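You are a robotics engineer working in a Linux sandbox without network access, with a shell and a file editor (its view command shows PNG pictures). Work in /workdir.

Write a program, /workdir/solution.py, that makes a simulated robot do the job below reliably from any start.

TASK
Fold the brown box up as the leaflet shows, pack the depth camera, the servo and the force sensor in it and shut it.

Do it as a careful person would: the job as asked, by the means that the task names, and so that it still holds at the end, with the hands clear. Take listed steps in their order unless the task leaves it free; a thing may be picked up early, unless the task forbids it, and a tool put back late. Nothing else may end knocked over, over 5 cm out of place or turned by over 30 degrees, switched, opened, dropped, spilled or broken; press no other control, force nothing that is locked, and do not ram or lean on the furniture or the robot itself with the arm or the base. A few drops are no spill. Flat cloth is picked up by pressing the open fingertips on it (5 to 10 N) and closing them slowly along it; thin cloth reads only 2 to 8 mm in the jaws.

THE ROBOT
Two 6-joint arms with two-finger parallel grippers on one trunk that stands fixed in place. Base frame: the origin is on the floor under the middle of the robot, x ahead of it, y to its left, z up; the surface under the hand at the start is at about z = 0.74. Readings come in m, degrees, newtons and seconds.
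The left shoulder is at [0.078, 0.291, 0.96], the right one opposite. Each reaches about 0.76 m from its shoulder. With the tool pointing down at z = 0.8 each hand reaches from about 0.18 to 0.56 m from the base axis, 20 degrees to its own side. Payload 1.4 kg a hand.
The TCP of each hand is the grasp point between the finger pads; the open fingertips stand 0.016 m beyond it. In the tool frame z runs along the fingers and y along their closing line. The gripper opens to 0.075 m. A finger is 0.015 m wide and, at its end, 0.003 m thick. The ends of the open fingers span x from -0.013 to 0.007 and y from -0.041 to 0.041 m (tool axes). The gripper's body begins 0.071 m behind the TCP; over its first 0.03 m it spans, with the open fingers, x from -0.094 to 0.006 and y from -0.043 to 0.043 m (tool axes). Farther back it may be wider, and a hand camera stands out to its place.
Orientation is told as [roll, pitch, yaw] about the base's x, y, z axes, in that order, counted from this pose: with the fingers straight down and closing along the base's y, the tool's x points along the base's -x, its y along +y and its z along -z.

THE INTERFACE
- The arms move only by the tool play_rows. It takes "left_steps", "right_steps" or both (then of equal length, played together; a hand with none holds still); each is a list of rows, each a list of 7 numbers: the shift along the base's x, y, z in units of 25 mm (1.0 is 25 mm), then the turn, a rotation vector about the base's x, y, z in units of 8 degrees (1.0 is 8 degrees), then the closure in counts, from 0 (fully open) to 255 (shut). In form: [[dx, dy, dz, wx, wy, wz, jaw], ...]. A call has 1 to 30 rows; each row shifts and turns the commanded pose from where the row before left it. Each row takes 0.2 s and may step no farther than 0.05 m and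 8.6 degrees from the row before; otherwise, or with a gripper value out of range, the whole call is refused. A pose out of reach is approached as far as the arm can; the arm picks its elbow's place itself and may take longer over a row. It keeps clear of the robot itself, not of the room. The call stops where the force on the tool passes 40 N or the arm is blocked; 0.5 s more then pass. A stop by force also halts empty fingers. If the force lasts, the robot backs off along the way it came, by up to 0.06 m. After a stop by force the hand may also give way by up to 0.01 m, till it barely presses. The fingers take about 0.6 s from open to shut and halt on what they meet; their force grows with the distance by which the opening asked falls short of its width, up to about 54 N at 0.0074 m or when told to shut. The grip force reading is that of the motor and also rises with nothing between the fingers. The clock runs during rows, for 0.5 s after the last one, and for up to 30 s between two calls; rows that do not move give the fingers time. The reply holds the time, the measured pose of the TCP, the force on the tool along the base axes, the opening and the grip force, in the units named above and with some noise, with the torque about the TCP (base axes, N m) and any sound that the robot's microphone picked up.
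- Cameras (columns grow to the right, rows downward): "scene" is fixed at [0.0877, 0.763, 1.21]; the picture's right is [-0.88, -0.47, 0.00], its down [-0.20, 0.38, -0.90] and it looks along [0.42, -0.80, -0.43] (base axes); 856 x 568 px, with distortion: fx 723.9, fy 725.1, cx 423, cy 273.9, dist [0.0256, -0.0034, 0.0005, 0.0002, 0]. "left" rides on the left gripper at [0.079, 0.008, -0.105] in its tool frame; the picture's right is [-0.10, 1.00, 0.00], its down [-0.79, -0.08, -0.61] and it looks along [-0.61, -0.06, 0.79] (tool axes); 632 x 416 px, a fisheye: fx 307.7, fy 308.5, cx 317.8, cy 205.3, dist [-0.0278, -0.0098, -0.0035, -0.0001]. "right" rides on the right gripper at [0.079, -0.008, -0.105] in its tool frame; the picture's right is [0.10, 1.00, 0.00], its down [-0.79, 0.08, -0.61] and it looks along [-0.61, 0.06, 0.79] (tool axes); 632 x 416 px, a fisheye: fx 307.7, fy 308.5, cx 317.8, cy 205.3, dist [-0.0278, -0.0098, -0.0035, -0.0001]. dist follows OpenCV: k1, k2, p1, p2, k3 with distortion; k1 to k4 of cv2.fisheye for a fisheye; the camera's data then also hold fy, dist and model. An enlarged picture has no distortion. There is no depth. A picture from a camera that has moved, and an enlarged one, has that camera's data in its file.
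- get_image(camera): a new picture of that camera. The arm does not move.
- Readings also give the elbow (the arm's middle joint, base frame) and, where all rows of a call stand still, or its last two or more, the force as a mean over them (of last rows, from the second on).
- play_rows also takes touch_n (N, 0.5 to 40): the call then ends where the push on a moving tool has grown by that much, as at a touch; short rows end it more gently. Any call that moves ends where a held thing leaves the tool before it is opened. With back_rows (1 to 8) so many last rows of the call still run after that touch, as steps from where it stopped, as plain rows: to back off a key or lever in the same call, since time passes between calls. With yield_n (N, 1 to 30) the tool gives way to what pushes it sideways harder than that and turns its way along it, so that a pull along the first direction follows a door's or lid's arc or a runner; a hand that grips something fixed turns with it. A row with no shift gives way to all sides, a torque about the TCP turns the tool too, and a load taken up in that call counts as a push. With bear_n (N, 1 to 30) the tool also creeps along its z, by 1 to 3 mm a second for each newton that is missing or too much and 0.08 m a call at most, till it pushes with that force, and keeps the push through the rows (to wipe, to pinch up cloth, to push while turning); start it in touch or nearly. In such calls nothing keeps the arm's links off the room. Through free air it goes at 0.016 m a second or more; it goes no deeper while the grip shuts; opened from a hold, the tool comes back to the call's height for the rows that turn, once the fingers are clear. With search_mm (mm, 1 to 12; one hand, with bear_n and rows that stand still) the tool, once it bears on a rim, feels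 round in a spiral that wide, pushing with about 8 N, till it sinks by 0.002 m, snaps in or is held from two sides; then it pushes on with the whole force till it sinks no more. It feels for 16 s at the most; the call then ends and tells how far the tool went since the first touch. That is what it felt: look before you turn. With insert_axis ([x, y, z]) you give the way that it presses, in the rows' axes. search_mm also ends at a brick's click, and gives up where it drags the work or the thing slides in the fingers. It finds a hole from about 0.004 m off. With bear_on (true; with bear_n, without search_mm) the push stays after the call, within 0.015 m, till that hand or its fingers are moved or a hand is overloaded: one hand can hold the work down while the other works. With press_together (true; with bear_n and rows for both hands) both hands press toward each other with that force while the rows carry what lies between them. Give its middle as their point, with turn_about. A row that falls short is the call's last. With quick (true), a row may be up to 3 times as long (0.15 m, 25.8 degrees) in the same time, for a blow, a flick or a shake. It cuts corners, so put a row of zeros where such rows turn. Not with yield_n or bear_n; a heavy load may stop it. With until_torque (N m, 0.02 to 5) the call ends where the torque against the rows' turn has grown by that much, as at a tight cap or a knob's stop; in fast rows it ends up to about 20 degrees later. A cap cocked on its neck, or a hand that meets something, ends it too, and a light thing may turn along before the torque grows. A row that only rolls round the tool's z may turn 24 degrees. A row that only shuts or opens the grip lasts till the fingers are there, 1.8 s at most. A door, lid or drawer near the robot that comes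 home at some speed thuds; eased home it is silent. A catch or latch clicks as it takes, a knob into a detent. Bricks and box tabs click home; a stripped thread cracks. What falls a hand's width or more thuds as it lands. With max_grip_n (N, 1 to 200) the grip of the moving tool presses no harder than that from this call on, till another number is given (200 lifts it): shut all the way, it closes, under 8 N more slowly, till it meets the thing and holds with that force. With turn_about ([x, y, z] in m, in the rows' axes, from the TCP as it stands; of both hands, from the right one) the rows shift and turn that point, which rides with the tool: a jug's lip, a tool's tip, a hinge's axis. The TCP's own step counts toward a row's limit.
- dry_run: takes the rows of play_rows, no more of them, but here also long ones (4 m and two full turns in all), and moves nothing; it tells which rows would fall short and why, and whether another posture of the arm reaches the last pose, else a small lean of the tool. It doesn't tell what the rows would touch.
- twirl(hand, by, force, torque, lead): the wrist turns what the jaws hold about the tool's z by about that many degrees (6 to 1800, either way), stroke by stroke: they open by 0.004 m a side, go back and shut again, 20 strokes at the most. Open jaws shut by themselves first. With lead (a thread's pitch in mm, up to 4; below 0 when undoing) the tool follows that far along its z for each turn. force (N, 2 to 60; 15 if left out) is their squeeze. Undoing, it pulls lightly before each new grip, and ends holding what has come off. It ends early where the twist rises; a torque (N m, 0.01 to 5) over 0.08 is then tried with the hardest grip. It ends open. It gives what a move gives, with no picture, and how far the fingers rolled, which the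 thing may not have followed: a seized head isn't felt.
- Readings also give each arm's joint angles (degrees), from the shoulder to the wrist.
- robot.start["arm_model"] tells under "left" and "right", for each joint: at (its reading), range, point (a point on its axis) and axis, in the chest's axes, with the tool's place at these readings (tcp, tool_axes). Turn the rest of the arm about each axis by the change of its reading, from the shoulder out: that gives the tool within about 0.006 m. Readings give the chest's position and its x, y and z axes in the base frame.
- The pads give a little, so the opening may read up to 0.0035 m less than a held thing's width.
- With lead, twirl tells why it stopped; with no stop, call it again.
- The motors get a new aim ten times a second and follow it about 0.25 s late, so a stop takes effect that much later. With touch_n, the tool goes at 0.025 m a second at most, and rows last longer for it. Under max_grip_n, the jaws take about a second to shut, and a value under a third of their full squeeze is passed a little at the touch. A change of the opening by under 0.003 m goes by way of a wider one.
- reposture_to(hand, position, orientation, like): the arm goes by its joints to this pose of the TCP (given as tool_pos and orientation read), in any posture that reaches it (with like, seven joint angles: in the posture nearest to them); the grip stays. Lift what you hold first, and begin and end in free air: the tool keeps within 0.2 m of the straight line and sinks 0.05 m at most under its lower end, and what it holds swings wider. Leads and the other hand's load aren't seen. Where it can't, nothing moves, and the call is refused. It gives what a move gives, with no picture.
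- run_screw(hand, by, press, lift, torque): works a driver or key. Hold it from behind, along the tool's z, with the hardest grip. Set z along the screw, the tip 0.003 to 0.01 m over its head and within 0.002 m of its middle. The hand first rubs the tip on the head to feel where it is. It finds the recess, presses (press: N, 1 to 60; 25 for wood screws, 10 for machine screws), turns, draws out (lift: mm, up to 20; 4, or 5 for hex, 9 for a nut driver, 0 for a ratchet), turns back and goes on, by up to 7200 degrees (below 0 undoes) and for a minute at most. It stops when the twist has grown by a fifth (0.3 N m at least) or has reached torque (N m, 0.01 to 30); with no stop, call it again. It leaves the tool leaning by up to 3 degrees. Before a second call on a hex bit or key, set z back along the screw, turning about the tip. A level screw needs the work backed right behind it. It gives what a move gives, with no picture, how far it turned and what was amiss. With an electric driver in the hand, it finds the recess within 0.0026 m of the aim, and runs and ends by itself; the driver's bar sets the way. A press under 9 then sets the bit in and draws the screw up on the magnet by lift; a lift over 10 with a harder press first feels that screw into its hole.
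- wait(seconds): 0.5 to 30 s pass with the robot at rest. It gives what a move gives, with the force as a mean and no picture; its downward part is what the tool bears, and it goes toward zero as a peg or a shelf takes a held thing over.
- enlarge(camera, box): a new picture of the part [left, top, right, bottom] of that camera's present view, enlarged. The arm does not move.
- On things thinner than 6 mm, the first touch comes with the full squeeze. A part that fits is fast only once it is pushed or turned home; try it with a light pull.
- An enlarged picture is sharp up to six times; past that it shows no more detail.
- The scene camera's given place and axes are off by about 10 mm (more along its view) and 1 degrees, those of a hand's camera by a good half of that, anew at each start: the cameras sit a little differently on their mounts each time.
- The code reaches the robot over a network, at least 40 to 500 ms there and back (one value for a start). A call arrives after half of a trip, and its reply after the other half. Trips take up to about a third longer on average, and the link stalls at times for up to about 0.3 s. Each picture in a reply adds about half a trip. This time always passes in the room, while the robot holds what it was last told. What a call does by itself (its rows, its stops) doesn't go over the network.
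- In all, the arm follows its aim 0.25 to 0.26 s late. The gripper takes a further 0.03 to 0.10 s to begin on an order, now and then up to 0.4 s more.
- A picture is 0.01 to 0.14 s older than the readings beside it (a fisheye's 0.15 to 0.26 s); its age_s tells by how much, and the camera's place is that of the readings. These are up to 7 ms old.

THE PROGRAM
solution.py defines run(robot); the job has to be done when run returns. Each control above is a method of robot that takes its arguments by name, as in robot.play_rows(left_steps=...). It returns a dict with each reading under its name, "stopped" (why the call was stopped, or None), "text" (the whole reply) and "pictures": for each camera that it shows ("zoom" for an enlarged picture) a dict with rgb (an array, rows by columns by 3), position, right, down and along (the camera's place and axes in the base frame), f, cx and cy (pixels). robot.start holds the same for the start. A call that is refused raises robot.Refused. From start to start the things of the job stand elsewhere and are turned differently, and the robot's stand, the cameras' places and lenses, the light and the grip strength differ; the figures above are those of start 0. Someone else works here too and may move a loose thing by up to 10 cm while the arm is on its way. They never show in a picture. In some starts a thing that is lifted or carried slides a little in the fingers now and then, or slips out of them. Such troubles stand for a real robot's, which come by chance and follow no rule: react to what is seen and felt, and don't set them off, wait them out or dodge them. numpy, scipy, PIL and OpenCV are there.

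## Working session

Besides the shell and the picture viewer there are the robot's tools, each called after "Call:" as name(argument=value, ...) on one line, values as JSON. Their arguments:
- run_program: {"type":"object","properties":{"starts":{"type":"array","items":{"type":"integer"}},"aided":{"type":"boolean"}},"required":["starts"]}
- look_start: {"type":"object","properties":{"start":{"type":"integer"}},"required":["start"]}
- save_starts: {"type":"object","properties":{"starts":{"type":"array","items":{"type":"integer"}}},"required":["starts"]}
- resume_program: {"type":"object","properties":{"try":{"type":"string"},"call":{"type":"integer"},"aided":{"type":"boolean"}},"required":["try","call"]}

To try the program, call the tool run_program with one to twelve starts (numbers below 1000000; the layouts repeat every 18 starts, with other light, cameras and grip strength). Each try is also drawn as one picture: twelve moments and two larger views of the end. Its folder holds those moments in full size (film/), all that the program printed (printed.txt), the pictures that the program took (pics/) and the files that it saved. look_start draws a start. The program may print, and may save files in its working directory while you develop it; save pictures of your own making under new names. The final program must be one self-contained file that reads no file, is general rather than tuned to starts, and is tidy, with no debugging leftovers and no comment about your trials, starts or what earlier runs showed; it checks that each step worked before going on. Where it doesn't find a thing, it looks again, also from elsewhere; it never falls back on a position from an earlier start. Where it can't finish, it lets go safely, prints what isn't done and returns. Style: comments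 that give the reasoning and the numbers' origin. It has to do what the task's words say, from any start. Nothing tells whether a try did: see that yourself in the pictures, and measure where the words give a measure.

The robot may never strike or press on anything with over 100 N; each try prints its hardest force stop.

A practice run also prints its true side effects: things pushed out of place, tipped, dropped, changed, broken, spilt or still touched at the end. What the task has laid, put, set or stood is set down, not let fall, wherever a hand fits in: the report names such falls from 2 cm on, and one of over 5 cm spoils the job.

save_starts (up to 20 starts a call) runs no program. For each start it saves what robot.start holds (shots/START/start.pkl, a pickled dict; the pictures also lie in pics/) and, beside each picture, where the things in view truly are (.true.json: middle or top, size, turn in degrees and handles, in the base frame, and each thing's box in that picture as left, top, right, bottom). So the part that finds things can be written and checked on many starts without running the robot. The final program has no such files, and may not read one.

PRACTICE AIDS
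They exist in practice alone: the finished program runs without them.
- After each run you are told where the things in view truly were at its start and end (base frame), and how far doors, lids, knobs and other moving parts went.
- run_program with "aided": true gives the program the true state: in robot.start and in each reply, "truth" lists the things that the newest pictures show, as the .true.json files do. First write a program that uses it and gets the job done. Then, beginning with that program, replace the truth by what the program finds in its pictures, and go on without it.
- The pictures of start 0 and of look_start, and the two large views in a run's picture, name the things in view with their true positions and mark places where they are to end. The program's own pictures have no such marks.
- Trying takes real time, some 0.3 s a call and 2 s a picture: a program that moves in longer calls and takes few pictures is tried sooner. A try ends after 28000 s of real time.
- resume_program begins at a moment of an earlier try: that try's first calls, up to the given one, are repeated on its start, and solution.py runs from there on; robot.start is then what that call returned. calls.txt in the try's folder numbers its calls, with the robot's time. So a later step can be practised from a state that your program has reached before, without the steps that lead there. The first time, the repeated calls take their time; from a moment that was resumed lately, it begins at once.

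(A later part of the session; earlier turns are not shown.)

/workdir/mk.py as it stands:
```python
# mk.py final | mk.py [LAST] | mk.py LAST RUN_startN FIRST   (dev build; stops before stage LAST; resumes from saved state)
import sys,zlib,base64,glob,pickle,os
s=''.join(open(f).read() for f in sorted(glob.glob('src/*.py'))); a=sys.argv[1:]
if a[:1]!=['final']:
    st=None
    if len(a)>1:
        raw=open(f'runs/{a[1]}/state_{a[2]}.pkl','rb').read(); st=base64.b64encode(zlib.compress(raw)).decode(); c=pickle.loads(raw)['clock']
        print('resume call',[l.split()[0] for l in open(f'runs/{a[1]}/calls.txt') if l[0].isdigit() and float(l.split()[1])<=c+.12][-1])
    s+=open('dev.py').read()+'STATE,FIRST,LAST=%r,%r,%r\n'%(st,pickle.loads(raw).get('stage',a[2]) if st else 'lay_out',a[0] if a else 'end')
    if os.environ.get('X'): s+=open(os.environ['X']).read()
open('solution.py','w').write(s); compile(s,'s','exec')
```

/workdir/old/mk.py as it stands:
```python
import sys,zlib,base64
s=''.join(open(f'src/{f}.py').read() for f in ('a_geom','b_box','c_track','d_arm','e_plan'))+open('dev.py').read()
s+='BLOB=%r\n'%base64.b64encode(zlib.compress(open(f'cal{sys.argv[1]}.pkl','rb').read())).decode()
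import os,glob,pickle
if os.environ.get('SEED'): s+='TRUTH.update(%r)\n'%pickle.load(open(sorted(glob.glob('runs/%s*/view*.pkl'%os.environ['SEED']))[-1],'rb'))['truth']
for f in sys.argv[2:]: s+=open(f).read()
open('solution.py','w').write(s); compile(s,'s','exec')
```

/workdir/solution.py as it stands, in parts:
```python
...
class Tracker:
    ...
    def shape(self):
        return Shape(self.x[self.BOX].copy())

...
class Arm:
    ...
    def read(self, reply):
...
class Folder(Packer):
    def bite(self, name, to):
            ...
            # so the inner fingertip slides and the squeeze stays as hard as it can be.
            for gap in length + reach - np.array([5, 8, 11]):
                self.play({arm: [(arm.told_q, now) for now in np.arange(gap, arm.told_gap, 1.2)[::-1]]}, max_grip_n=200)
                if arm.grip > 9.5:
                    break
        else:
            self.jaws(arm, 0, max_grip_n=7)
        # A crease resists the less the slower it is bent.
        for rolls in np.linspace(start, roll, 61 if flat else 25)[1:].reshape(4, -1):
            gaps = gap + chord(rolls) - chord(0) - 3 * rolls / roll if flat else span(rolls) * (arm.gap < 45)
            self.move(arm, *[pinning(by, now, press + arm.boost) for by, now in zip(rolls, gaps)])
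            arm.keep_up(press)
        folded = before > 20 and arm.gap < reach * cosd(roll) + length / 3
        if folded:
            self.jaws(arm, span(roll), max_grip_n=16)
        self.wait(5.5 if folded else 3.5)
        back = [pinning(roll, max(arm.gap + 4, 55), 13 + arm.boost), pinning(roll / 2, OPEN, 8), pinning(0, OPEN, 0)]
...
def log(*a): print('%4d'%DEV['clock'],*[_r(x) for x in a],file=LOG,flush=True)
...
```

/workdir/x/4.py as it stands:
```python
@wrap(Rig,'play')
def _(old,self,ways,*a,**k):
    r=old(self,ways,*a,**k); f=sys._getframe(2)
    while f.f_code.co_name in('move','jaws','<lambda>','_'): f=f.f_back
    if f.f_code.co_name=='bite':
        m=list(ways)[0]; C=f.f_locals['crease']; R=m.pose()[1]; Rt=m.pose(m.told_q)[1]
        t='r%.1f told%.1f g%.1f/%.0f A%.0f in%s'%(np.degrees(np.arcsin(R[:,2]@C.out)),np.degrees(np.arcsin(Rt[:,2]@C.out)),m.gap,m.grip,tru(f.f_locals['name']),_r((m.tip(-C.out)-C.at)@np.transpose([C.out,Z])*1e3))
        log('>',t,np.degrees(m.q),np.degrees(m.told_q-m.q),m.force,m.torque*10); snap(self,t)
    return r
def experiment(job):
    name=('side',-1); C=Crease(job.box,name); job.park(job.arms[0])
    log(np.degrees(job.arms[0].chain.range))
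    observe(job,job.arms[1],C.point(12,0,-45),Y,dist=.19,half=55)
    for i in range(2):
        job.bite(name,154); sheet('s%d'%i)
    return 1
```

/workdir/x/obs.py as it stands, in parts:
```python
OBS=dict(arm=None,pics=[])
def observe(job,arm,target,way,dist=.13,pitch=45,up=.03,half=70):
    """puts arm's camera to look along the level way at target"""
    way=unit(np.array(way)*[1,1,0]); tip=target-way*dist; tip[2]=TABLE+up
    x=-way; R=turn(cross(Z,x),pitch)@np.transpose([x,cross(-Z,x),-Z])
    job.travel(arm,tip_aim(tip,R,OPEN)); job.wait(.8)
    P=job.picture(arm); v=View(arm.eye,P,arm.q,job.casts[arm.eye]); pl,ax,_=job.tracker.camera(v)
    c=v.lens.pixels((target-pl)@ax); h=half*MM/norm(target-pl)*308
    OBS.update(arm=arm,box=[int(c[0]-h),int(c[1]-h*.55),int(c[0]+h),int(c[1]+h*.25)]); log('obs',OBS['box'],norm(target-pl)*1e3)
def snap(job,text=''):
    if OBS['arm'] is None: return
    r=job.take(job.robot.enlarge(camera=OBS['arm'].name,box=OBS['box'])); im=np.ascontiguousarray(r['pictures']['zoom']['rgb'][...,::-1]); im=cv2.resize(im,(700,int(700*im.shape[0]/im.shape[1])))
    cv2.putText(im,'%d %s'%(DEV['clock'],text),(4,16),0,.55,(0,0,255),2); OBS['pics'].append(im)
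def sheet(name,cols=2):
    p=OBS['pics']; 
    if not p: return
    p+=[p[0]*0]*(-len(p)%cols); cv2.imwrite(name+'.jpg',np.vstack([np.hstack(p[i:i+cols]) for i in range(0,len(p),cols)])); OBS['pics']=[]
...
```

View /workdir/runs/059_start2/s1.jpg

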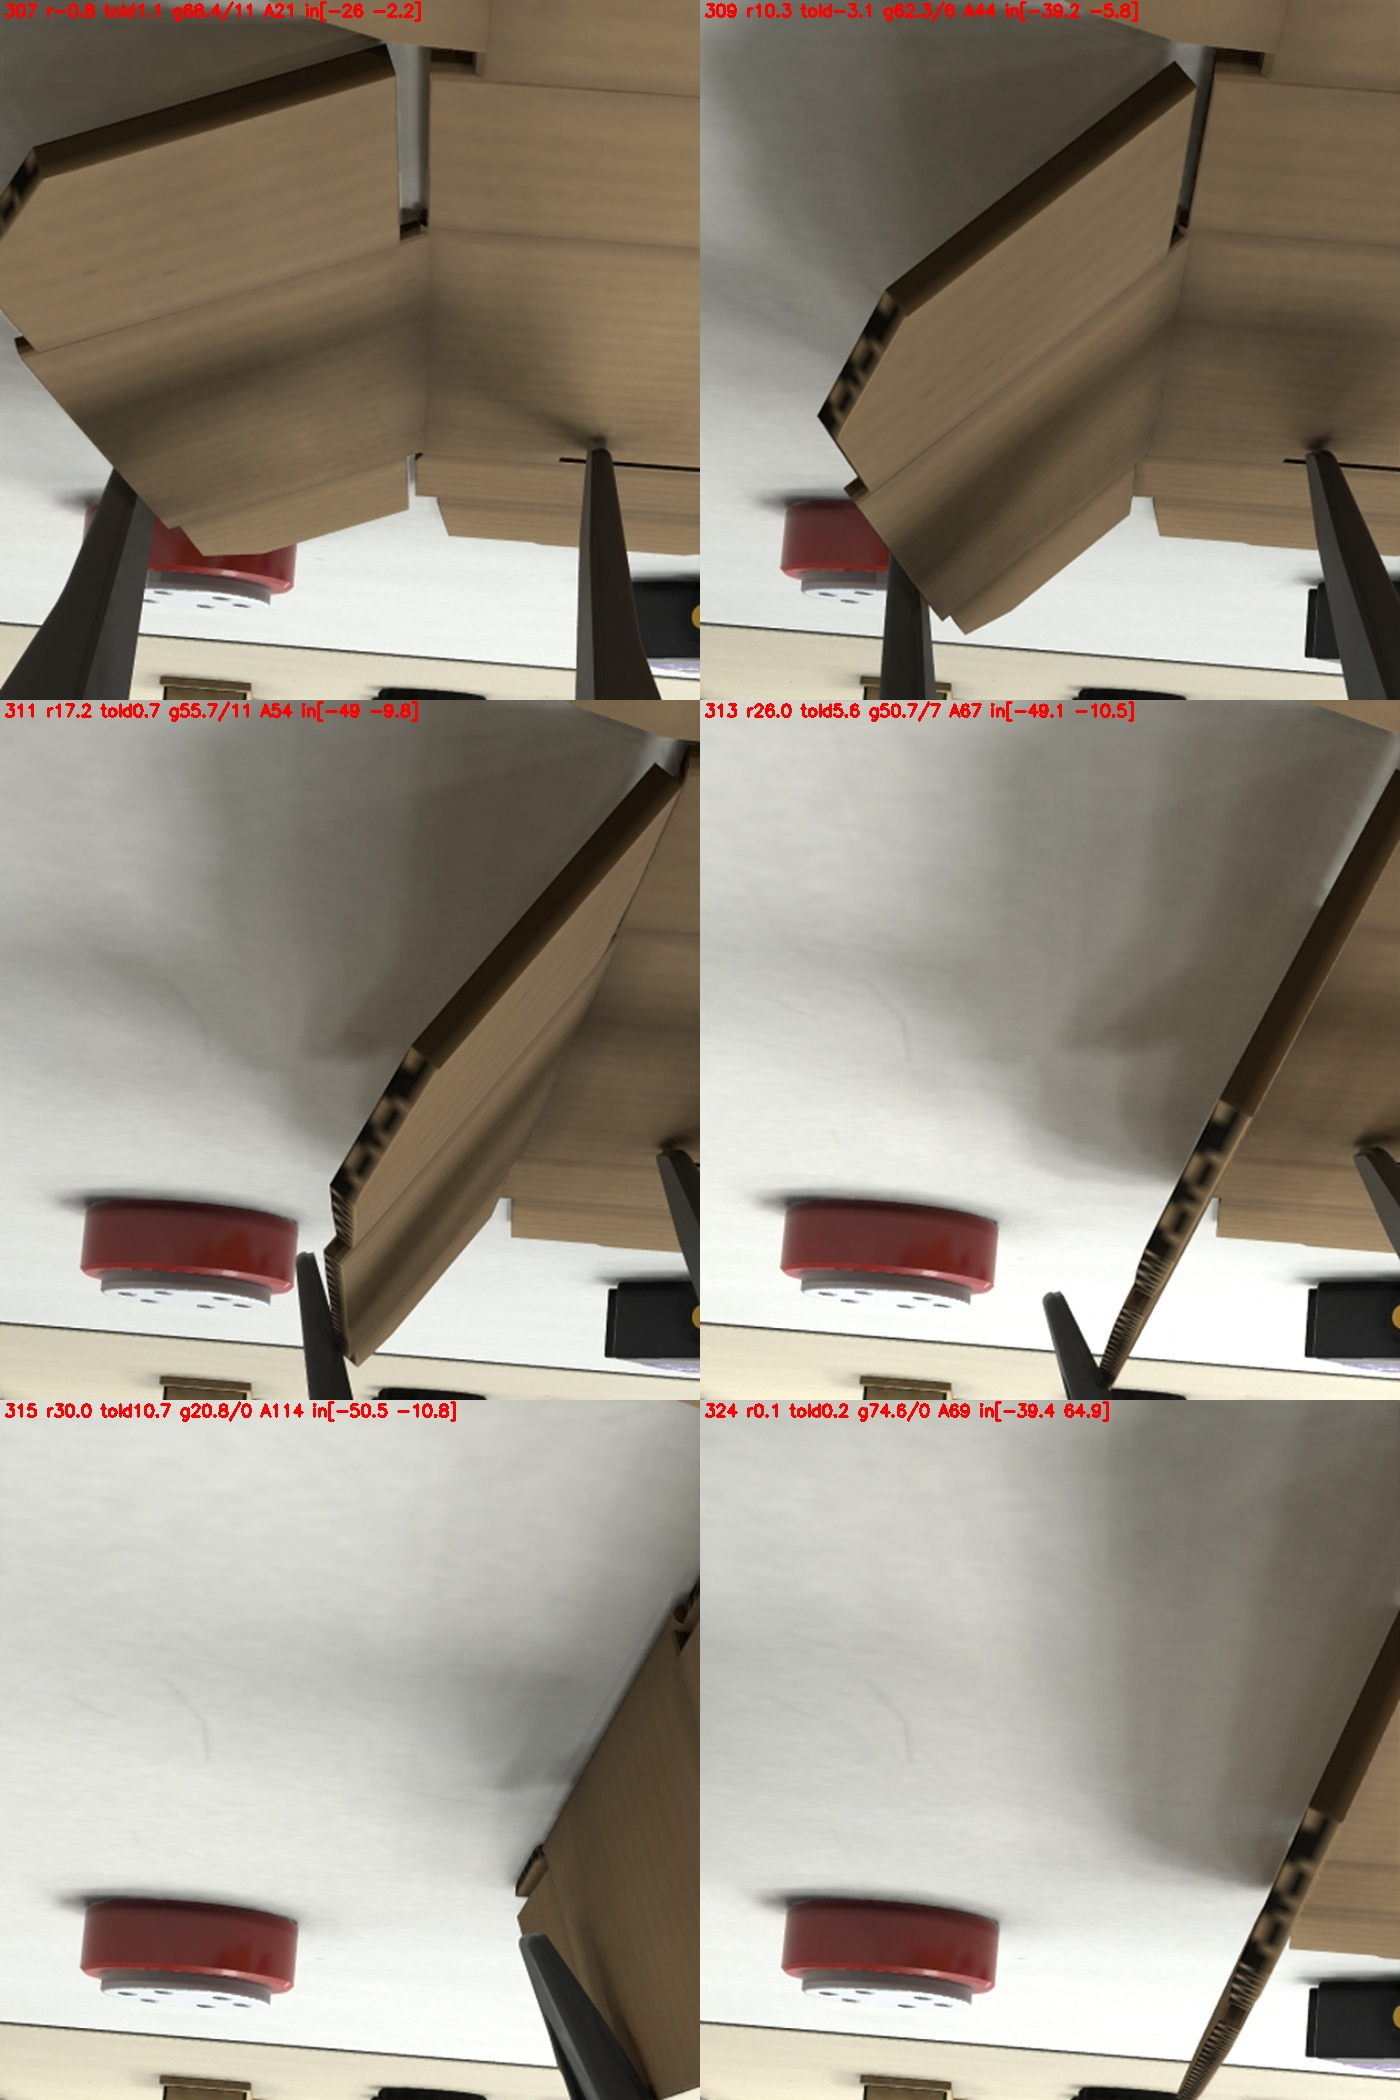

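```bash
cd /workdir && python3 - <<'E'
s=open('x/obs.py').read()
s=s.replace("im=np.ascontiguousarray(r['pictures']['zoom']['rgb'][...,::-1]); im=cv2.resize(im,(700,int(700*im.shape[0]/im.shape[1])))",
 "im=r['pictures']['zoom']['rgb'][::-1,::-1,::-1]; H=len(im); im=cv2.resize(np.ascontiguousarray(im[int(H*OBS['crop'][0]):int(H*OBS['crop'][1])]),None,fx=450/im.shape[1],fy=450/im.shape[1],interpolation=cv2.INTER_AREA)")
s=s.replace("box=[int(c[0]-h),int(c[1]-h*.55),int(c[0]+h),int(c[1]+h*.25)]","crop=crop,box=[int(c[0]-h),int(c[1]-h),int(c[0]+h),int(c[1]+h)]").replace("half=70)","half=70,crop=(.2,.65))").replace("0,.55,(0,0,255),2","0,.45,(0,0,255),1").replace("cols=2","cols=3")
open('x/obs.py','w').write(s)
s=open('x/4.py').read()
s=s.replace("log('>',t,np.degrees(m.q),np.degrees(m.told_q-m.q),m.force,m.torque*10)","log('>',t,np.degrees(m.told_q-m.q),m.force,m.boost)").replace("    log(np.degrees(job.arms[0].chain.range))\n","").replace("dist=.19,half=55","dist=.19,half=45,pitch=52,up=.012").replace("range(2)","range(1)")
open('x/4.py','w').write(s)
E
cat x/obs.py x/4.py > x/t.py; X=x/t.py python3 mk.py end 058_start2 276; sed -i 's/\[1:\].reshape(4, -1)/[1:].reshape(12, -1)[:8]/' solution.py
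```

```text
resume call 169
```

Call:
resume_program(try="058_start2", call=169, aided=true)

```text
start 2: the program ran to its end; ended at 335 s after 45 calls; force stops 0; side effects: none; picture: runs/060_start2/film.png
truly, at the start (base frame, m): brown box middle [0.456, 0.055, 0.741], turned -166.0 degrees; depth camera middle [0.454, -0.442, 0.75], turned 69.0 degrees; brown box inside top [0.456, 0.053, 0.743], turned -166.0 degrees; servo middle [0.433, 0.245, 0.75], turned -137.0 degrees; force sensor middle [0.553, 0.273, 0.749], turned -71.0 degrees; brown box right back ear middle [0.367, -0.061, 0.741], turned to 0.0 degrees (shut 90.0, open 0.0); brown box right lid wing middle [0.398, -0.145, 0.741], turned to 0.0 degrees (shut 90.0, open 0.0); brown box right side middle [0.345, 0.028, 0.741], turned to 0.0 degrees (shut 90.0, open 0.0); brown box back wall middle [0.478, -0.034, 0.741], turned to -0.0 degrees (shut 90.0, open 0.0); brown box lid middle [0.498, -0.118, 0.741], turned to -0.0 degrees (shut 90.0, open 0.0); brown box right front ear middle [0.323, 0.119, 0.741], turned to -0.0 degrees (shut 90.0, open 0.0); brown box lid flap middle [0.518, -0.198, 0.741], turned to 0.0 degrees (shut 90.0, open 0.0); brown box front wall middle [0.434, 0.144, 0.741], turned to -0.0 degrees (shut 90.0, open 0.0); brown box left lid wing middle [0.6, -0.096, 0.741], turned to 0.0 degrees (shut 90.0, open 0.0); brown box left back ear middle [0.588, -0.006, 0.741], turned to 0.0 degrees (shut 90.0, open 0.0); brown box wall top middle [0.428, 0.169, 0.741], turned to -0.0 degrees (shut 90.0, open 0.0)
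truly, at the end (base frame, m): brown box middle [0.423, 0.077, 0.741], turned -175.0 degrees; depth camera middle [0.454, -0.442, 0.75], turned 69.0 degrees; brown box inside top [0.423, 0.075, 0.743], turned -175.0 degrees; servo middle [0.423, 0.325, 0.75], turned -137.0 degrees; force sensor middle [0.553, 0.273, 0.749], turned -71.0 degrees; brown box left lid wing middle [0.541, -0.095, 0.742], turned to 0.3 degrees (shut 90.0, open 0.0); brown box left back ear middle [0.543, -0.005, 0.746], turned to 0.1 degrees (shut 90.0, open 0.0); brown box lid middle [0.437, -0.101, 0.742], turned to -0.0 degrees (shut 90.0, open 0.0); brown box left front ear middle [0.529, 0.18, 0.746], turned to 0.1 degrees (shut 90.0, open 0.0); brown box left side middle [0.536, 0.086, 0.746], turned to 10.3 degrees (shut 90.0, open 0.0); brown box back wall middle [0.43, -0.014, 0.742], turned to 0.0 degrees (shut 90.0, open 0.0); brown box front wall middle [0.416, 0.168, 0.742], turned to 0.1 degrees (shut 90.0, open 0.0); brown box wall top middle [0.413, 0.194, 0.742], turned to 0.4 degrees (shut 90.0, open 0.0); brown box lid flap middle [0.444, -0.182, 0.742], turned to 0.4 degrees (shut 90.0, open 0.0); brown box inner wall middle [0.411, 0.22, 0.742], turned to -0.0 degrees (shut 90.0, open 0.0); brown box right lid wing middle [0.334, -0.112, 0.742], turned to 0.2 degrees (shut 90.0, open 0.0)
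truly, parts that move: brown box right back ear turns from 90 (shut) to 0 (open) degrees: 0 at the start, -1.1 to 0 on the way, -1.1 at the end; brown box right lid wing turns from 90 (shut) to 0 (open) degrees: 0 at the start, 0 to 0.2 on the way, 0.2 at the end; brown box right side turns from 90 (shut) to 0 (open) degrees: 0 at the start, 0 to 79.6 on the way, 79.5 at the end; brown box back wall turns from 90 (shut) to 0 (open) degrees: -0 at the start, -0 to 0.1 on the way, 0 at the end; brown box lid turns from 90 (shut) to 0 (open) degrees: -0 at the start, -0.1 to -0 on the way, -0 at the end; brown box right front ear turns from 90 (shut) to 0 (open) degrees: -0 at the start, -1.1 to -0 on the way, -1.1 at the end; brown box lid flap turns from 90 (shut) to 0 (open) degrees: 0 at the start, 0 to 0.4 on the way, 0.4 at the end; brown box front wall turns from 90 (shut) to 0 (open) degrees: -0 at the start, -0 to 0.1 on the way, 0.1 at the end
```

```bash
cd /workdir; ./lg 060 40 200
```

```text
060_start2/log.txt
 287 obs [264 146 347 229] 333.9
 287 BITE [side -1] 154
 287   use bite left [-1 0 -45] [7.4 6.1 32.1] 0s
 293   look 2 L 97/112 [419 71 184] [-2 -5 -1] 
 306 > r-2.5 told-0.0 g67.0/16 A9 in[-21.5 -4.4] [-0.1 1.7 0.6 -2.7 6 1.1] [-0.9 0.3 24.9] 0.8
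 307 > r0.4 told-0.1 g66.7/14 A14 in[-24.7 -5] [-0 1.5 1.3 0.1 6 0.9] [3.3 0.2 23.5] 0.8
 309 > r3.3 told-0.3 g66.0/11 A20 in[-27.3 -5.5] [0 1.8 1.3 2.8 4.9 0.3] [4.5 1.9 25.9] 2.3
 311 > r5.8 told-0.4 g65.8/8 A24 in[-28.9 -6.6] [0.1 1.4 2.1 5 3.9 -0.2] [7.1 2.6 26.8] 2.3
 312 > r8.5 told1.0 g62.6/0 A10 in[-28.9 -6.4] [0.2 1.5 2.1 6 3.4 -0.8] [6.3 1.3 24.8] 1.9
 314 > r11.5 told2.2 g62.1/0 A10 in[-29.7 -7.5] [0.1 1.8 1.4 8.2 2.5 -1.4] [6.3 0.8 24.8] 2.6
 317 > r14.1 told3.2 g60.8/0 A10 in[-31.1 -9.9] [0.1 1.8 1.1 10.1 2 -1.8] [5.9 2.5 24.6] 3.3
 319 > r16.9 told4.2 g59.1/0 A10 in[-31.6 -10.5] [0.2 2 1 11.8 1.7 -2.1] [6.7 0.9 26.1] 4.1
 320 > r19.4 told5.5 g58.8/0 A10 in[-32.1 -10.8] [0.3 1.9 1.4 12.7 1.1 -2.2] [8.2 0.3 24.3] 4.1
 328 > r1.3 told0.5 g74.9/0 A10 in[-28.8 61.4] [-0.2 -0.8 0.9 0.6 -0.4 0.3] [0.1 -0.1 -1.7] 5.1
 328   use look_across left [30 0] [9.6 8.9 55] 0s
 331   use look_across left [-20 -50] [1.6 12.9 56.9] 0s
 334   look 4 L 91/104,130/147 [422 72 184] [-1 -5 -1]  s-=11/10
```

View /workdir/runs/060_start2/s0.jpg

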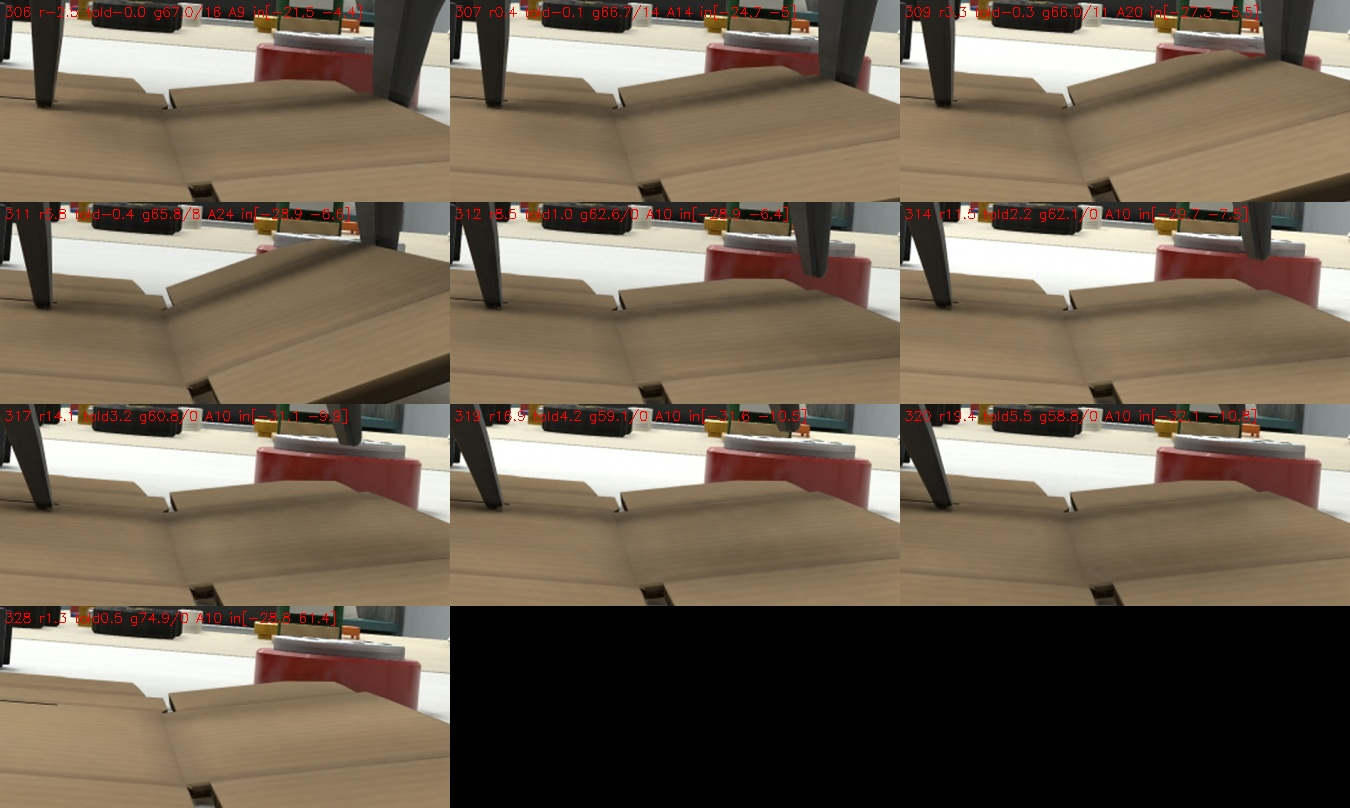

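```bash
cd /workdir && grep -h -B2 -A1 -E "limit at|blocked" runs/058_start{0,3,8,12,15}/log.txt | sed -E 's/TEXT.*(row [0-9]+).*(limit at [0-9]+|blocked).*/STOP \1 \2/; s/ +/ /g; s/ \. / /' | cut -c1-75 | tr '\n' ';' | sed 's/;--;/\n/g' | cut -c1-330 | head -24
```

```text
 508 bite l [-83 -52 -2] [11 0 27] g 55.1 11 s-=42; 510 bite l [-81 -52 -2] [6 5 38] g 54 5 s-=49; 511 STOP row 3 limit at 47; 511 bite l [-94 -48 13] [-8 5 18] g 56.4 0 s-=22
 548 bite l [-70 -49 -6] [6 3 26] g 32.7 0 s-=8; 550 bite l [-67 -49 -9] [2 1 36] g 25.6 0 ; 552 STOP row 4 limit at 43; 552 bite l [-74 -49 2] [-4 1 16] g 24.4 0 ; 553 STOP row 6 limit at 44; 553 bite l [-71 -49 0] [-5 0 14] g 16.8 0 
1019 bear l [6 -140 -2] [-1 1 23] g 74.8 0 ;1025 bite l [5 -137 -2] [-1 -1 22] g 62.4 8 ;1027 STOP row 7 limit at 41;1027 bite l [2 -134 9] [-1 0 22] g 73.7 0 to=12
 264 bear l [97 2 -1] [-2 -0 22] g 75.1 0 ; 270 bite l [90 4 -2] [1 1 21] g 53.4 5 s+=61; 271 STOP row 4 limit at 40; 271 bite l [80 3 3] [3 -4 6] g 48.1 2 s+=75; 272 STOP row 4 limit at 41; 272 bite l [65 3 4] [3 -4 10] g 40.2 1 s+=89; 274 STOP row 4 limit at 40; 274 bite l [62 2 5] [4 -5 10] g 31.4 4 s+=106; 275 STOP row 5 lim
 363 bite l [-96 -47 2] [3 0 29] g 61.4 0 s-=0; 367 bite l [-94 -48 4] [2 2 30] g 63.4 0 ; 370 STOP row 10 limit at 40; 370 bite l [-98 -46 14] [-2 -0 12] g 56.6 0 
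 885 bear r [3 187 -0] [4 0 13] g 0 41 ; 886 bear r [4 187 -1] [3 0 14] g 0 42 ; 887 STOP row 4 limit at 45; 887 drag l [12 -97 1] [-3 1 20] g 0.7 4 r [3 187 1] [-5 -3 3] g 0 41 
 221 bite l [104 1 -2] [-1 1 25] g 69.7 10 ; 223 bite l [90 -1 4] [-10 -7 35] g 66.9 3 s+=34; 224 STOP row 3 limit at 40; 224 bite l [90 -0 10] [3 -3 9] g 70.6 0 s+=14
 267 bite l [87 -2 9] [-10 -6 32] g 57.6 12 s+=46; 268 bite l [82 -3 11] [-12 -6 26] g 51.6 5 s+=48; 270 STOP row 4 limit at 40; 270 bite l [83 -3 16] [6 -4 5] g 51.5 0 s+=22
 297 bear l [104 0 -2] [0 2 22] g 75.1 0 ; 298 bear l [104 -1 -2] [-1 1 26] g 75.1 0 ; 302 STOP row 1 limit at 40; 302 bite l [108 2 2] [1 1 26] g 55.9 0 
 337 bear l [101 1 -2] [-2 2 20] g 74.5 0 ; 338 bear l [102 1 -2] [-1 1 26] g 74.5 1 ; 339 STOP row 1 limit at 40; 339 bite l [100 2 0] [0 0 25] g 66.1 4 s+=27; 342 bite l [82 1 3] [-9 -6 31] g 54.1 17 s+=47; 343 STOP row 2 limit at 40; 343 bite l [82 2 6] [5 -3 7] g 51.6 1 s+=41; 345 STOP row 8 limit at 40; 345 bite l [65 2 9] 
 485 bite l [-86 -53 0] [10 3 22] g 61.2 6 s-=35; 487 bite l [-76 -56 -0] [11 3 24] g 57 7 s-=45; 489 STOP row 6 blocked; 489 bite l [-81 -53 14] [-3 1 12] g 49.7 2 s-=52; 491 STOP row 8 limit at 42; 491 bite l [-60 -57 3] [-10 1 19] g 18.1 0 s-=24
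 530 bite l [-100 -49 -4] [7 7 26] g 40.7 7 s-=33; 532 bite l [-99 -50 -5] [5 5 37] g 40.7 6 s-=37; 534 STOP row 6 limit at 42; 534 bite l [-108 -47 8] [-5 -0 15] g 40.6 5 s-=45; 537 STOP row 8 limit at 41; 537 bite l [-112 -45 10] [-0 3 11] g 50.2 2 s-=24
 735 look 74 L 205/211 [455 161 215] [0 -1 0] ; 737 bear l [19 -105 -3] [-3 3 34] g 0 25 to=2; 738 STOP row 2 limit at 47; 738 bear l [18 -103 1] [-2 1 18] g 0 0 
 968 bear l [9 -136 -4] [-0 1 26] g 74.8 0 ; 974 bite l [9 -141 -4] [-0 -0 27] g 46.4 5 in=18; 976 STOP row 3 limit at 42; 976 bite l [1 -141 4] [-3 2 28] g 53.7 0 ; 977 STOP row 4 limit at 42; 977 bite l [-0 -133 6] [-2 -1 21] g 43 8 in=24; 980 bite l [3 -130 3] [4 12 37] g 41.9 4 in=28; 981 STOP row 2 limit at 42; 981 bite l [
1017 bite l [11 -134 -1] [-0 -1 22] g 65 10 ;1020 bite l [10 -119 2] [3 15 34] g 61.3 4 to=6 in=31;1021 STOP row 3 limit at 40;1021 bite l [5 -121 10] [-1 -1 20] g 61.1 1 to=9
 669 bite l [-65 -44 -2] [11 2 25] g 55.6 11 s-=39; 671 bite l [-60 -43 0] [14 1 25] g 50.7 11 s-=49; 674 STOP row 6 blocked; 674 bite l [-69 -41 13] [0 3 9] g 42.5 0 s-=32
 721 bite l [-74 -37 -1] [10 6 34] g 56.1 13 s-=52; 724 bite l [-67 -37 -5] [0 6 37] g 24.4 0 s-=97; 726 STOP row 6 limit at 43; 726 bite l [-72 -38 4] [-6 -1 15] g 16.8 1 s-=108;
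```

```bash
cd /workdir
V=1 FROM=599 TO=712 ./lg 058_start3 70 130 | grep -v -E "settle|bear|travel|ease"; cat rall.py rv.py
```

```text
058_start3/log.txt
 599   look 54 R 170/182 [413 85 197] [-11 -5 -1]  s+=80/80 be+=92/93
 599 PUSH_EAR [back ear -1] 153
 599   use push_ear right [-10 20] [7 13.5 24.9] 1s
 603   look 55 R 136/144 [411 87 198] [-13 -3 -0] 
 610    . push_ear r [-97 109 12] [0 0 2] g 36.1 0 
 621    . push_ear r [-80 61 13] [-1 -14 8] g 36.2 2 ba=-3 li=2 s-=107 be-=15
 628    . push_ear r [-44 74 51] [-0 0 -3] g 35.9 0 ba=-0 li=0 s-=87 be-=3
 630   look 56 R 122/139 [413 90 200] [-13 -5 -0]  s-=85/87 be-=3/3
 630 PUSH_EAR [back ear -1] 156
 630   use push_ear right [-10 20] [7 14.1 25.8] 1s
 634   look 57 R 124/127 [413 90 200] [-13 -5 -0] 
 640    . push_ear r [-83 114 7] [0 -1 5] g 36 0 be-=7
 650    . push_ear r [-68 48 9] [-4 -7 10] g 35.7 0 s-=74 be-=154
 658    . push_ear r [-45 72 54] [1 0 -3] g 36.1 0 be-=91
 659   look 58 R 147/169 [416 90 200] [-11 -6 -0]  fe+=-17/-16 s-=74/74 be-=90/90
 659 PUSH_EAR [front ear 1] 153
 659   use push_ear left [30 0] [1.1 11.9 41] 0s
 664   use hold_down right [[lid 0 140] 0 15] [2.5 19.5 13] 0s
 669   look 59 R 256/278 [414 90 200] [-13 -6 -0]  fe+=-15/-16?
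 684   look 60 L 151/160 [415 90 200] [-12 -6 -0] 
 690    . push_ear l [122 -101 4] [-1 -0 4] g 35.9 0 s+=8 fe+=-0
 702    . push_ear l [44 -43 16] [-3 6 3] g 39.1 7 s+=75 fe+=93
 710    . push_ear l [17 -61 72] [1 -0 -3] g 36 0 fe+=52
 711   look 61 L 134/142 [431 75 198] [-14 -6 -0]  s+=49/76? fe+=50/52
 711 PUSH_EAR [front ear 1] 156
 711   use push_ear left [30 0] [1 12.9 55.8] 0s
# rall.py RUNGLOB [every] : redo all follows offline, list failures/large errors
from rv import *
n=bad=0
for f in sorted(glob.glob(f'runs/{sys.argv[1]}/view*.pkl'))[::int((sys.argv[2:] or [1])[0])]:
    spec=f.split('/')[1]+':'+f[-7:-4]
    if 'more' not in pickle.load(open(f,'rb')) or int(f[-7:-4])<=16: continue
    T,vs,tr=load(spec); ok=T.follow(*vs); e,a=errs(T,T.x if ok else vs[-1].last[0],tr); n+=1
    a=[x for x in a if not x.endswith('?') and not x.startswith(('top','inner')) and abs(eval(x.split('=')[1].replace('/','-(')+')'))>4]
    if not ok or a or abs(e[:2]).max()>25: bad+=1; print(spec,ok,['%d/%d'%(v.last[2][v.last[3]].sum(),v.last[3].sum()) for v in vs][:3],e,*a[:4])
print(n,bad)
# rv.py RUN_startN:view ... : redo follow offline, draw to v/a.jpg
from off import *
def load(spec):
    d,n=spec.split(':'); D=pickle.load(open(f'runs/{d}/view{int(n):03d}.pkl','rb'))
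    S=pickle.load(open(sorted(glob.glob(f'runs/{d}/state_*.pkl'))[-1],'rb')); J=Job(None,S['start']); T=J.tracker; T.x,T.cov=D['x'].copy(),D['cov'].copy()
    return T,[View(*a) for a in D.get('more',[])+[D['args']]],D['truth']
def errs(T,x,tr):
    S=Shape(x[T.BOX]); b=tr['brown box']
    return np.r_[(x[T.PLACE][:2]-b['centre'][:2])*1e3,(np.degrees(x[T.PLACE][2])-b['yaw']+180)%360-180].round(),['%s=%.0f/%.0f%s'%(n,S.angle[PANELS[n].index],tr[k]['now'],'?'*tr[k]['old']) for k,n in NAMES.items() if k in tr and abs(S.angle[PANELS[n].index]-tr[k]['now'])>2.5]
if __name__=='__main__':
    ims=[]
    for spec in sys.argv[1:]:
        T,vs,tr=load(spec); ok=T.follow(*vs); print(spec,ok,*errs(T,vs[-1].last[0],tr))
        for v in vs[-2:]:
            x,keep,found,outer=v.last; ims.append(draw(T,v,x,found,keep,spec+' %d/%d'%(found[outer].sum(),outer.sum())))
    sheet(ims,min(2,len(ims)))
```

```bash
cd /workdir && grep -E "\. (raise_front|roll_over|latch)|click" runs/056_start6/log.txt | cut -c1-130; echo; grep -E "\. (raise_front|roll_over)" runs/058_start1/log.txt | head -16 | cut -c1-130
```

```text
 699    . raise_front l [-0 -146 28] [-0 2 2] g 74.6 0 
 710    . raise_front l [4 -27 102] [-3 3 0] g 74.9 0 fr=78
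 719    . raise_front l [-1 -114 134] [0 1 -3] g 74.6 0 fr=42 to=27 in=2
 751    . roll_over l [1 -146 53] [-1 1 2] g 45.3 0 
 761    . roll_over l [0 -51 67] [-4 3 3] g 44.9 0 fr=91 to=50 in=10 fe+=98 fe-=99
 763    . roll_over l [0 -52 65] [-4 1 5] g 45.2 0 to=53 in=12
 765    . roll_over l [1 -51 58] [-1 2 7] g 44.9 0 to=58 in=16
 767    . roll_over l [0 -50 47] [-2 2 5] g 45.3 0 to=73 s+=86 s-=86
 770    . roll_over l [1 -51 36] [-2 1 5] g 42.5 1 fr=88 to=92 s+=90 fe+=93 s-=90 fe-=94
 773    . roll_over l [1 -56 23] [1 -1 6] g 34.5 0 to=98 in=34 fe+=90 fe-=90
 777    . roll_over l [3 -57 10] [-1 2 3] g 25.5 3 to=92 in=64
 779    . roll_over l [2 -69 9] [5 -8 5] g 9.6 53 to=69 in=111
 780    . roll_over l [3 -68 9] [-5 4 -2] g 8.4 53 to=74 in=106
 785    . roll_over l [2 -69 9] [-2 1 -0] g 8.8 30 to=77 in=103
 788    . roll_over l [2 -68 8] [-1 1 0] g 8.4 52 
 789    . roll_over l [4 -66 8] [4 -1 -1] g 34.3 0 
 791    . roll_over l [1 -64 95] [0 0 -3] g 34.3 0 
 806    . latch l [2 -67 48] [-1 0 2] g 0 40 
 807 TEXT None [heard: click, click]

 843    . raise_front l [-0 -146 29] [0 1 3] g 74.8 0 
 854    . raise_front l [1 -30 102] [-6 3 -0] g 74.6 0 fr=83
 862    . raise_front l [-3 -116 133] [1 0 -4] g 74.9 0 fr=46 to=1 in=18
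 897    . roll_over l [-0 -151 54] [-0 0 2] g 45.3 0 
 907    . roll_over l [-2 -53 72] [-4 4 5] g 44.9 0 fr=92 to=14 in=41 fe+=100 fe-=105
 909    . roll_over l [-2 -55 67] [-2 2 4] g 45 0 in=49
 911    . roll_over l [-2 -54 59] [-2 0 5] g 45.5 0 in=62
 913    . roll_over l [-2 -54 49] [-4 1 5] g 45.5 0 in=80 fe+=93 fe-=94
 915    . roll_over l [-2 -54 41] [1 1 8] g 41.6 1 to=11 in=96 fe+=90 fe-=90
 918    . roll_over l [-2 -55 30] [-1 -2 13] g 34.4 1 to=14 in=108 s+=82
 921    . roll_over l [-1 -54 21] [0 2 20] g 28 11 to=24 in=117 s+=84 s-=84
 923    . roll_over l [-2 -64 19] [1 -1 14] g 11.9 43 to=46 in=124 s+=87 s-=87
 924    . roll_over l [-2 -65 18] [-1 -1 14] g 8.5 34 to=56 in=122
 929    . roll_over l [-2 -65 15] [1 -2 8] g 9.6 8 to=56
 931    . roll_over l [-2 -66 14] [-2 -1 5] g 8.5 48 
 932    . roll_over l [-1 -62 16] [-1 0 -1] g 35.4 1 fr=88 to=47 in=105
```

```bash
cd /workdir && V=1 FROM=95 TO=171 ./lg 058_start15 90 130 | grep -v -E "settle|travel|ease|bear"; for s in 0 1 2 3 8 11 12 15; do echo -n "$s: "; awk '/STAGE sides/{exit} /DRAG|PLACE/{printf "%s | ", l} /look/{l=$6" "$7" "$8} /PLACE/{print $3,$4,$5}' runs/058_start$s/log.txt; done
```

```text
058_start15/log.txt
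  95   look 19 L 203/208 [469 118 149] [-2 -3 -0] 
  95   thing 19 force sensor 0.94 [397 340 0] [-2 -3 55]
  95 DRAG
  95   use drag left [0 15] [0 23.6 56.4] 0s
  95   use drag right [0 15] [0 32.3 56.4] 0s
 109   look 20 L 171/175 [470 117 149] [-1 -4 -0] 
 120    . drag l [10 -86 -1] [9 2 15] g 0.2 33 r [4 192 0] [3 6 13] g 0.3 43 
 121    . drag l [17 -76 -1] [9 2 16] g 0.2 34 r [-1 201 -0] [-2 9 17] g 0.3 44 
 122    . drag l [25 -67 -1] [8 3 15] g 0.2 33 r [-10 207 0] [-3 9 19] g 0.3 44 
 124    . drag l [33 -55 -1] [6 3 15] g 0.2 33 r [-23 214 1] [-2 7 14] g 0.3 44 
 125    . drag l [42 -43 -1] [8 3 15] g 0.2 33 r [-37 222 1] [-6 4 12] g 0.3 43 
 126    . drag l [49 -32 -1] [7 2 16] g 0.2 33 r [-49 227 1] [-3 4 13] g 0.3 44 
 128    . drag l [59 -19 -0] [9 2 13] g 0.2 34 r [-61 231 1] [-7 2 13] g 0.3 43 
 129    . drag l [66 -8 -0] [9 3 14] g 0.2 32 r [-71 232 1] [-7 2 15] g 0.3 44 
 131    . drag l [65 -9 59] [0 -1 -2] g 0.2 32 r [-70 230 59] [1 2 -2] g 0.3 44 
 133   look 21 L 180/186 [430 71 172] [0 -4 -1] 
 133   look 22 R 194/199 [431 71 172] [1 -4 -1] 
 133 DRAG
 133   use drag left [0 15] [0 34.9 56.4] 0s
 133   use drag right [0 15] [0 34.9 56.4] 0s
 146   look 23 L 252/261 [430 71 172] [0 -4 -1] 
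 159    . drag l [5 -95 -0] [6 1 13] g 0.2 34 r [7 181 -0] [6 -0 14] g 0.3 44 
 160    . drag l [6 -94 -1] [9 0 15] g 0.2 33 r [6 183 -0] [5 3 13] g 0.3 44 
 162    . drag l [7 -94 -1] [7 2 15] g 0.2 33 r [0 183 0] [-4 6 16] g 0.3 44 
 163    . drag l [9 -93 -1] [9 2 14] g 0.2 34 r [-1 183 1] [-8 2 14] g 0.3 44 
 164    . drag l [11 -92 -1] [10 1 14] g 0.2 33 r [-2 184 1] [-3 4 16] g 0.3 44 
 165    . drag l [15 -92 -1] [9 2 14] g 0.2 34 r [-4 184 1] [-8 0 12] g 0.3 43 
 166    . drag l [19 -90 -1] [9 1 13] g 0.2 33 r [-5 185 1] [-9 0 14] g 0.3 44 
 167    . drag l [22 -90 -1] [9 3 14] g 0.2 33 r [-5 185 1] [-8 -0 16] g 0.3 44 
 170    . drag l [19 -90 57] [0 0 -3] g 0.2 33 r [-4 184 59] [0 1 -4] g 0.3 43 
 171   look 24 L 220/226 [424 68 175] [1 -4 -1] 
 171   look 25 R 218/224 [425 68 175] [2 -4 -1] 
 171 DRAG
 171   use drag left [0 15] [0 36.4 56.4] 0s
 171   use drag right [0 15] [0 35 56.4] 0s
0: [511 30 191] | [438 66 185] | [423 69 183] | [417 70 182] | [410 70 180]
1: [325 -61 207] | [361 20 193] | [406 68 182] | [410 70 180]
2: [451 51 193] | [426 71 184] | [419 71 182] | [410 70 180]
3: [330 56 204] | [376 68 197] | [392 66 193] | [400 70 189.2]
8: [515 61 206] | [457 119 197] | [443 128 195] | [430 130 193.8]
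11: [450 0 337] | [424 -62 355] | [417 -70 358] | [410 -70 360]
12: [441 -82 175] | [424 45 180] | [418 65 180] | [410 70 180]
15: [469 118 149] | [431 71 172] | [425 68 175] | [425 69 175] | [425 68 175] | [421 69 177] | [410 70 180]
```

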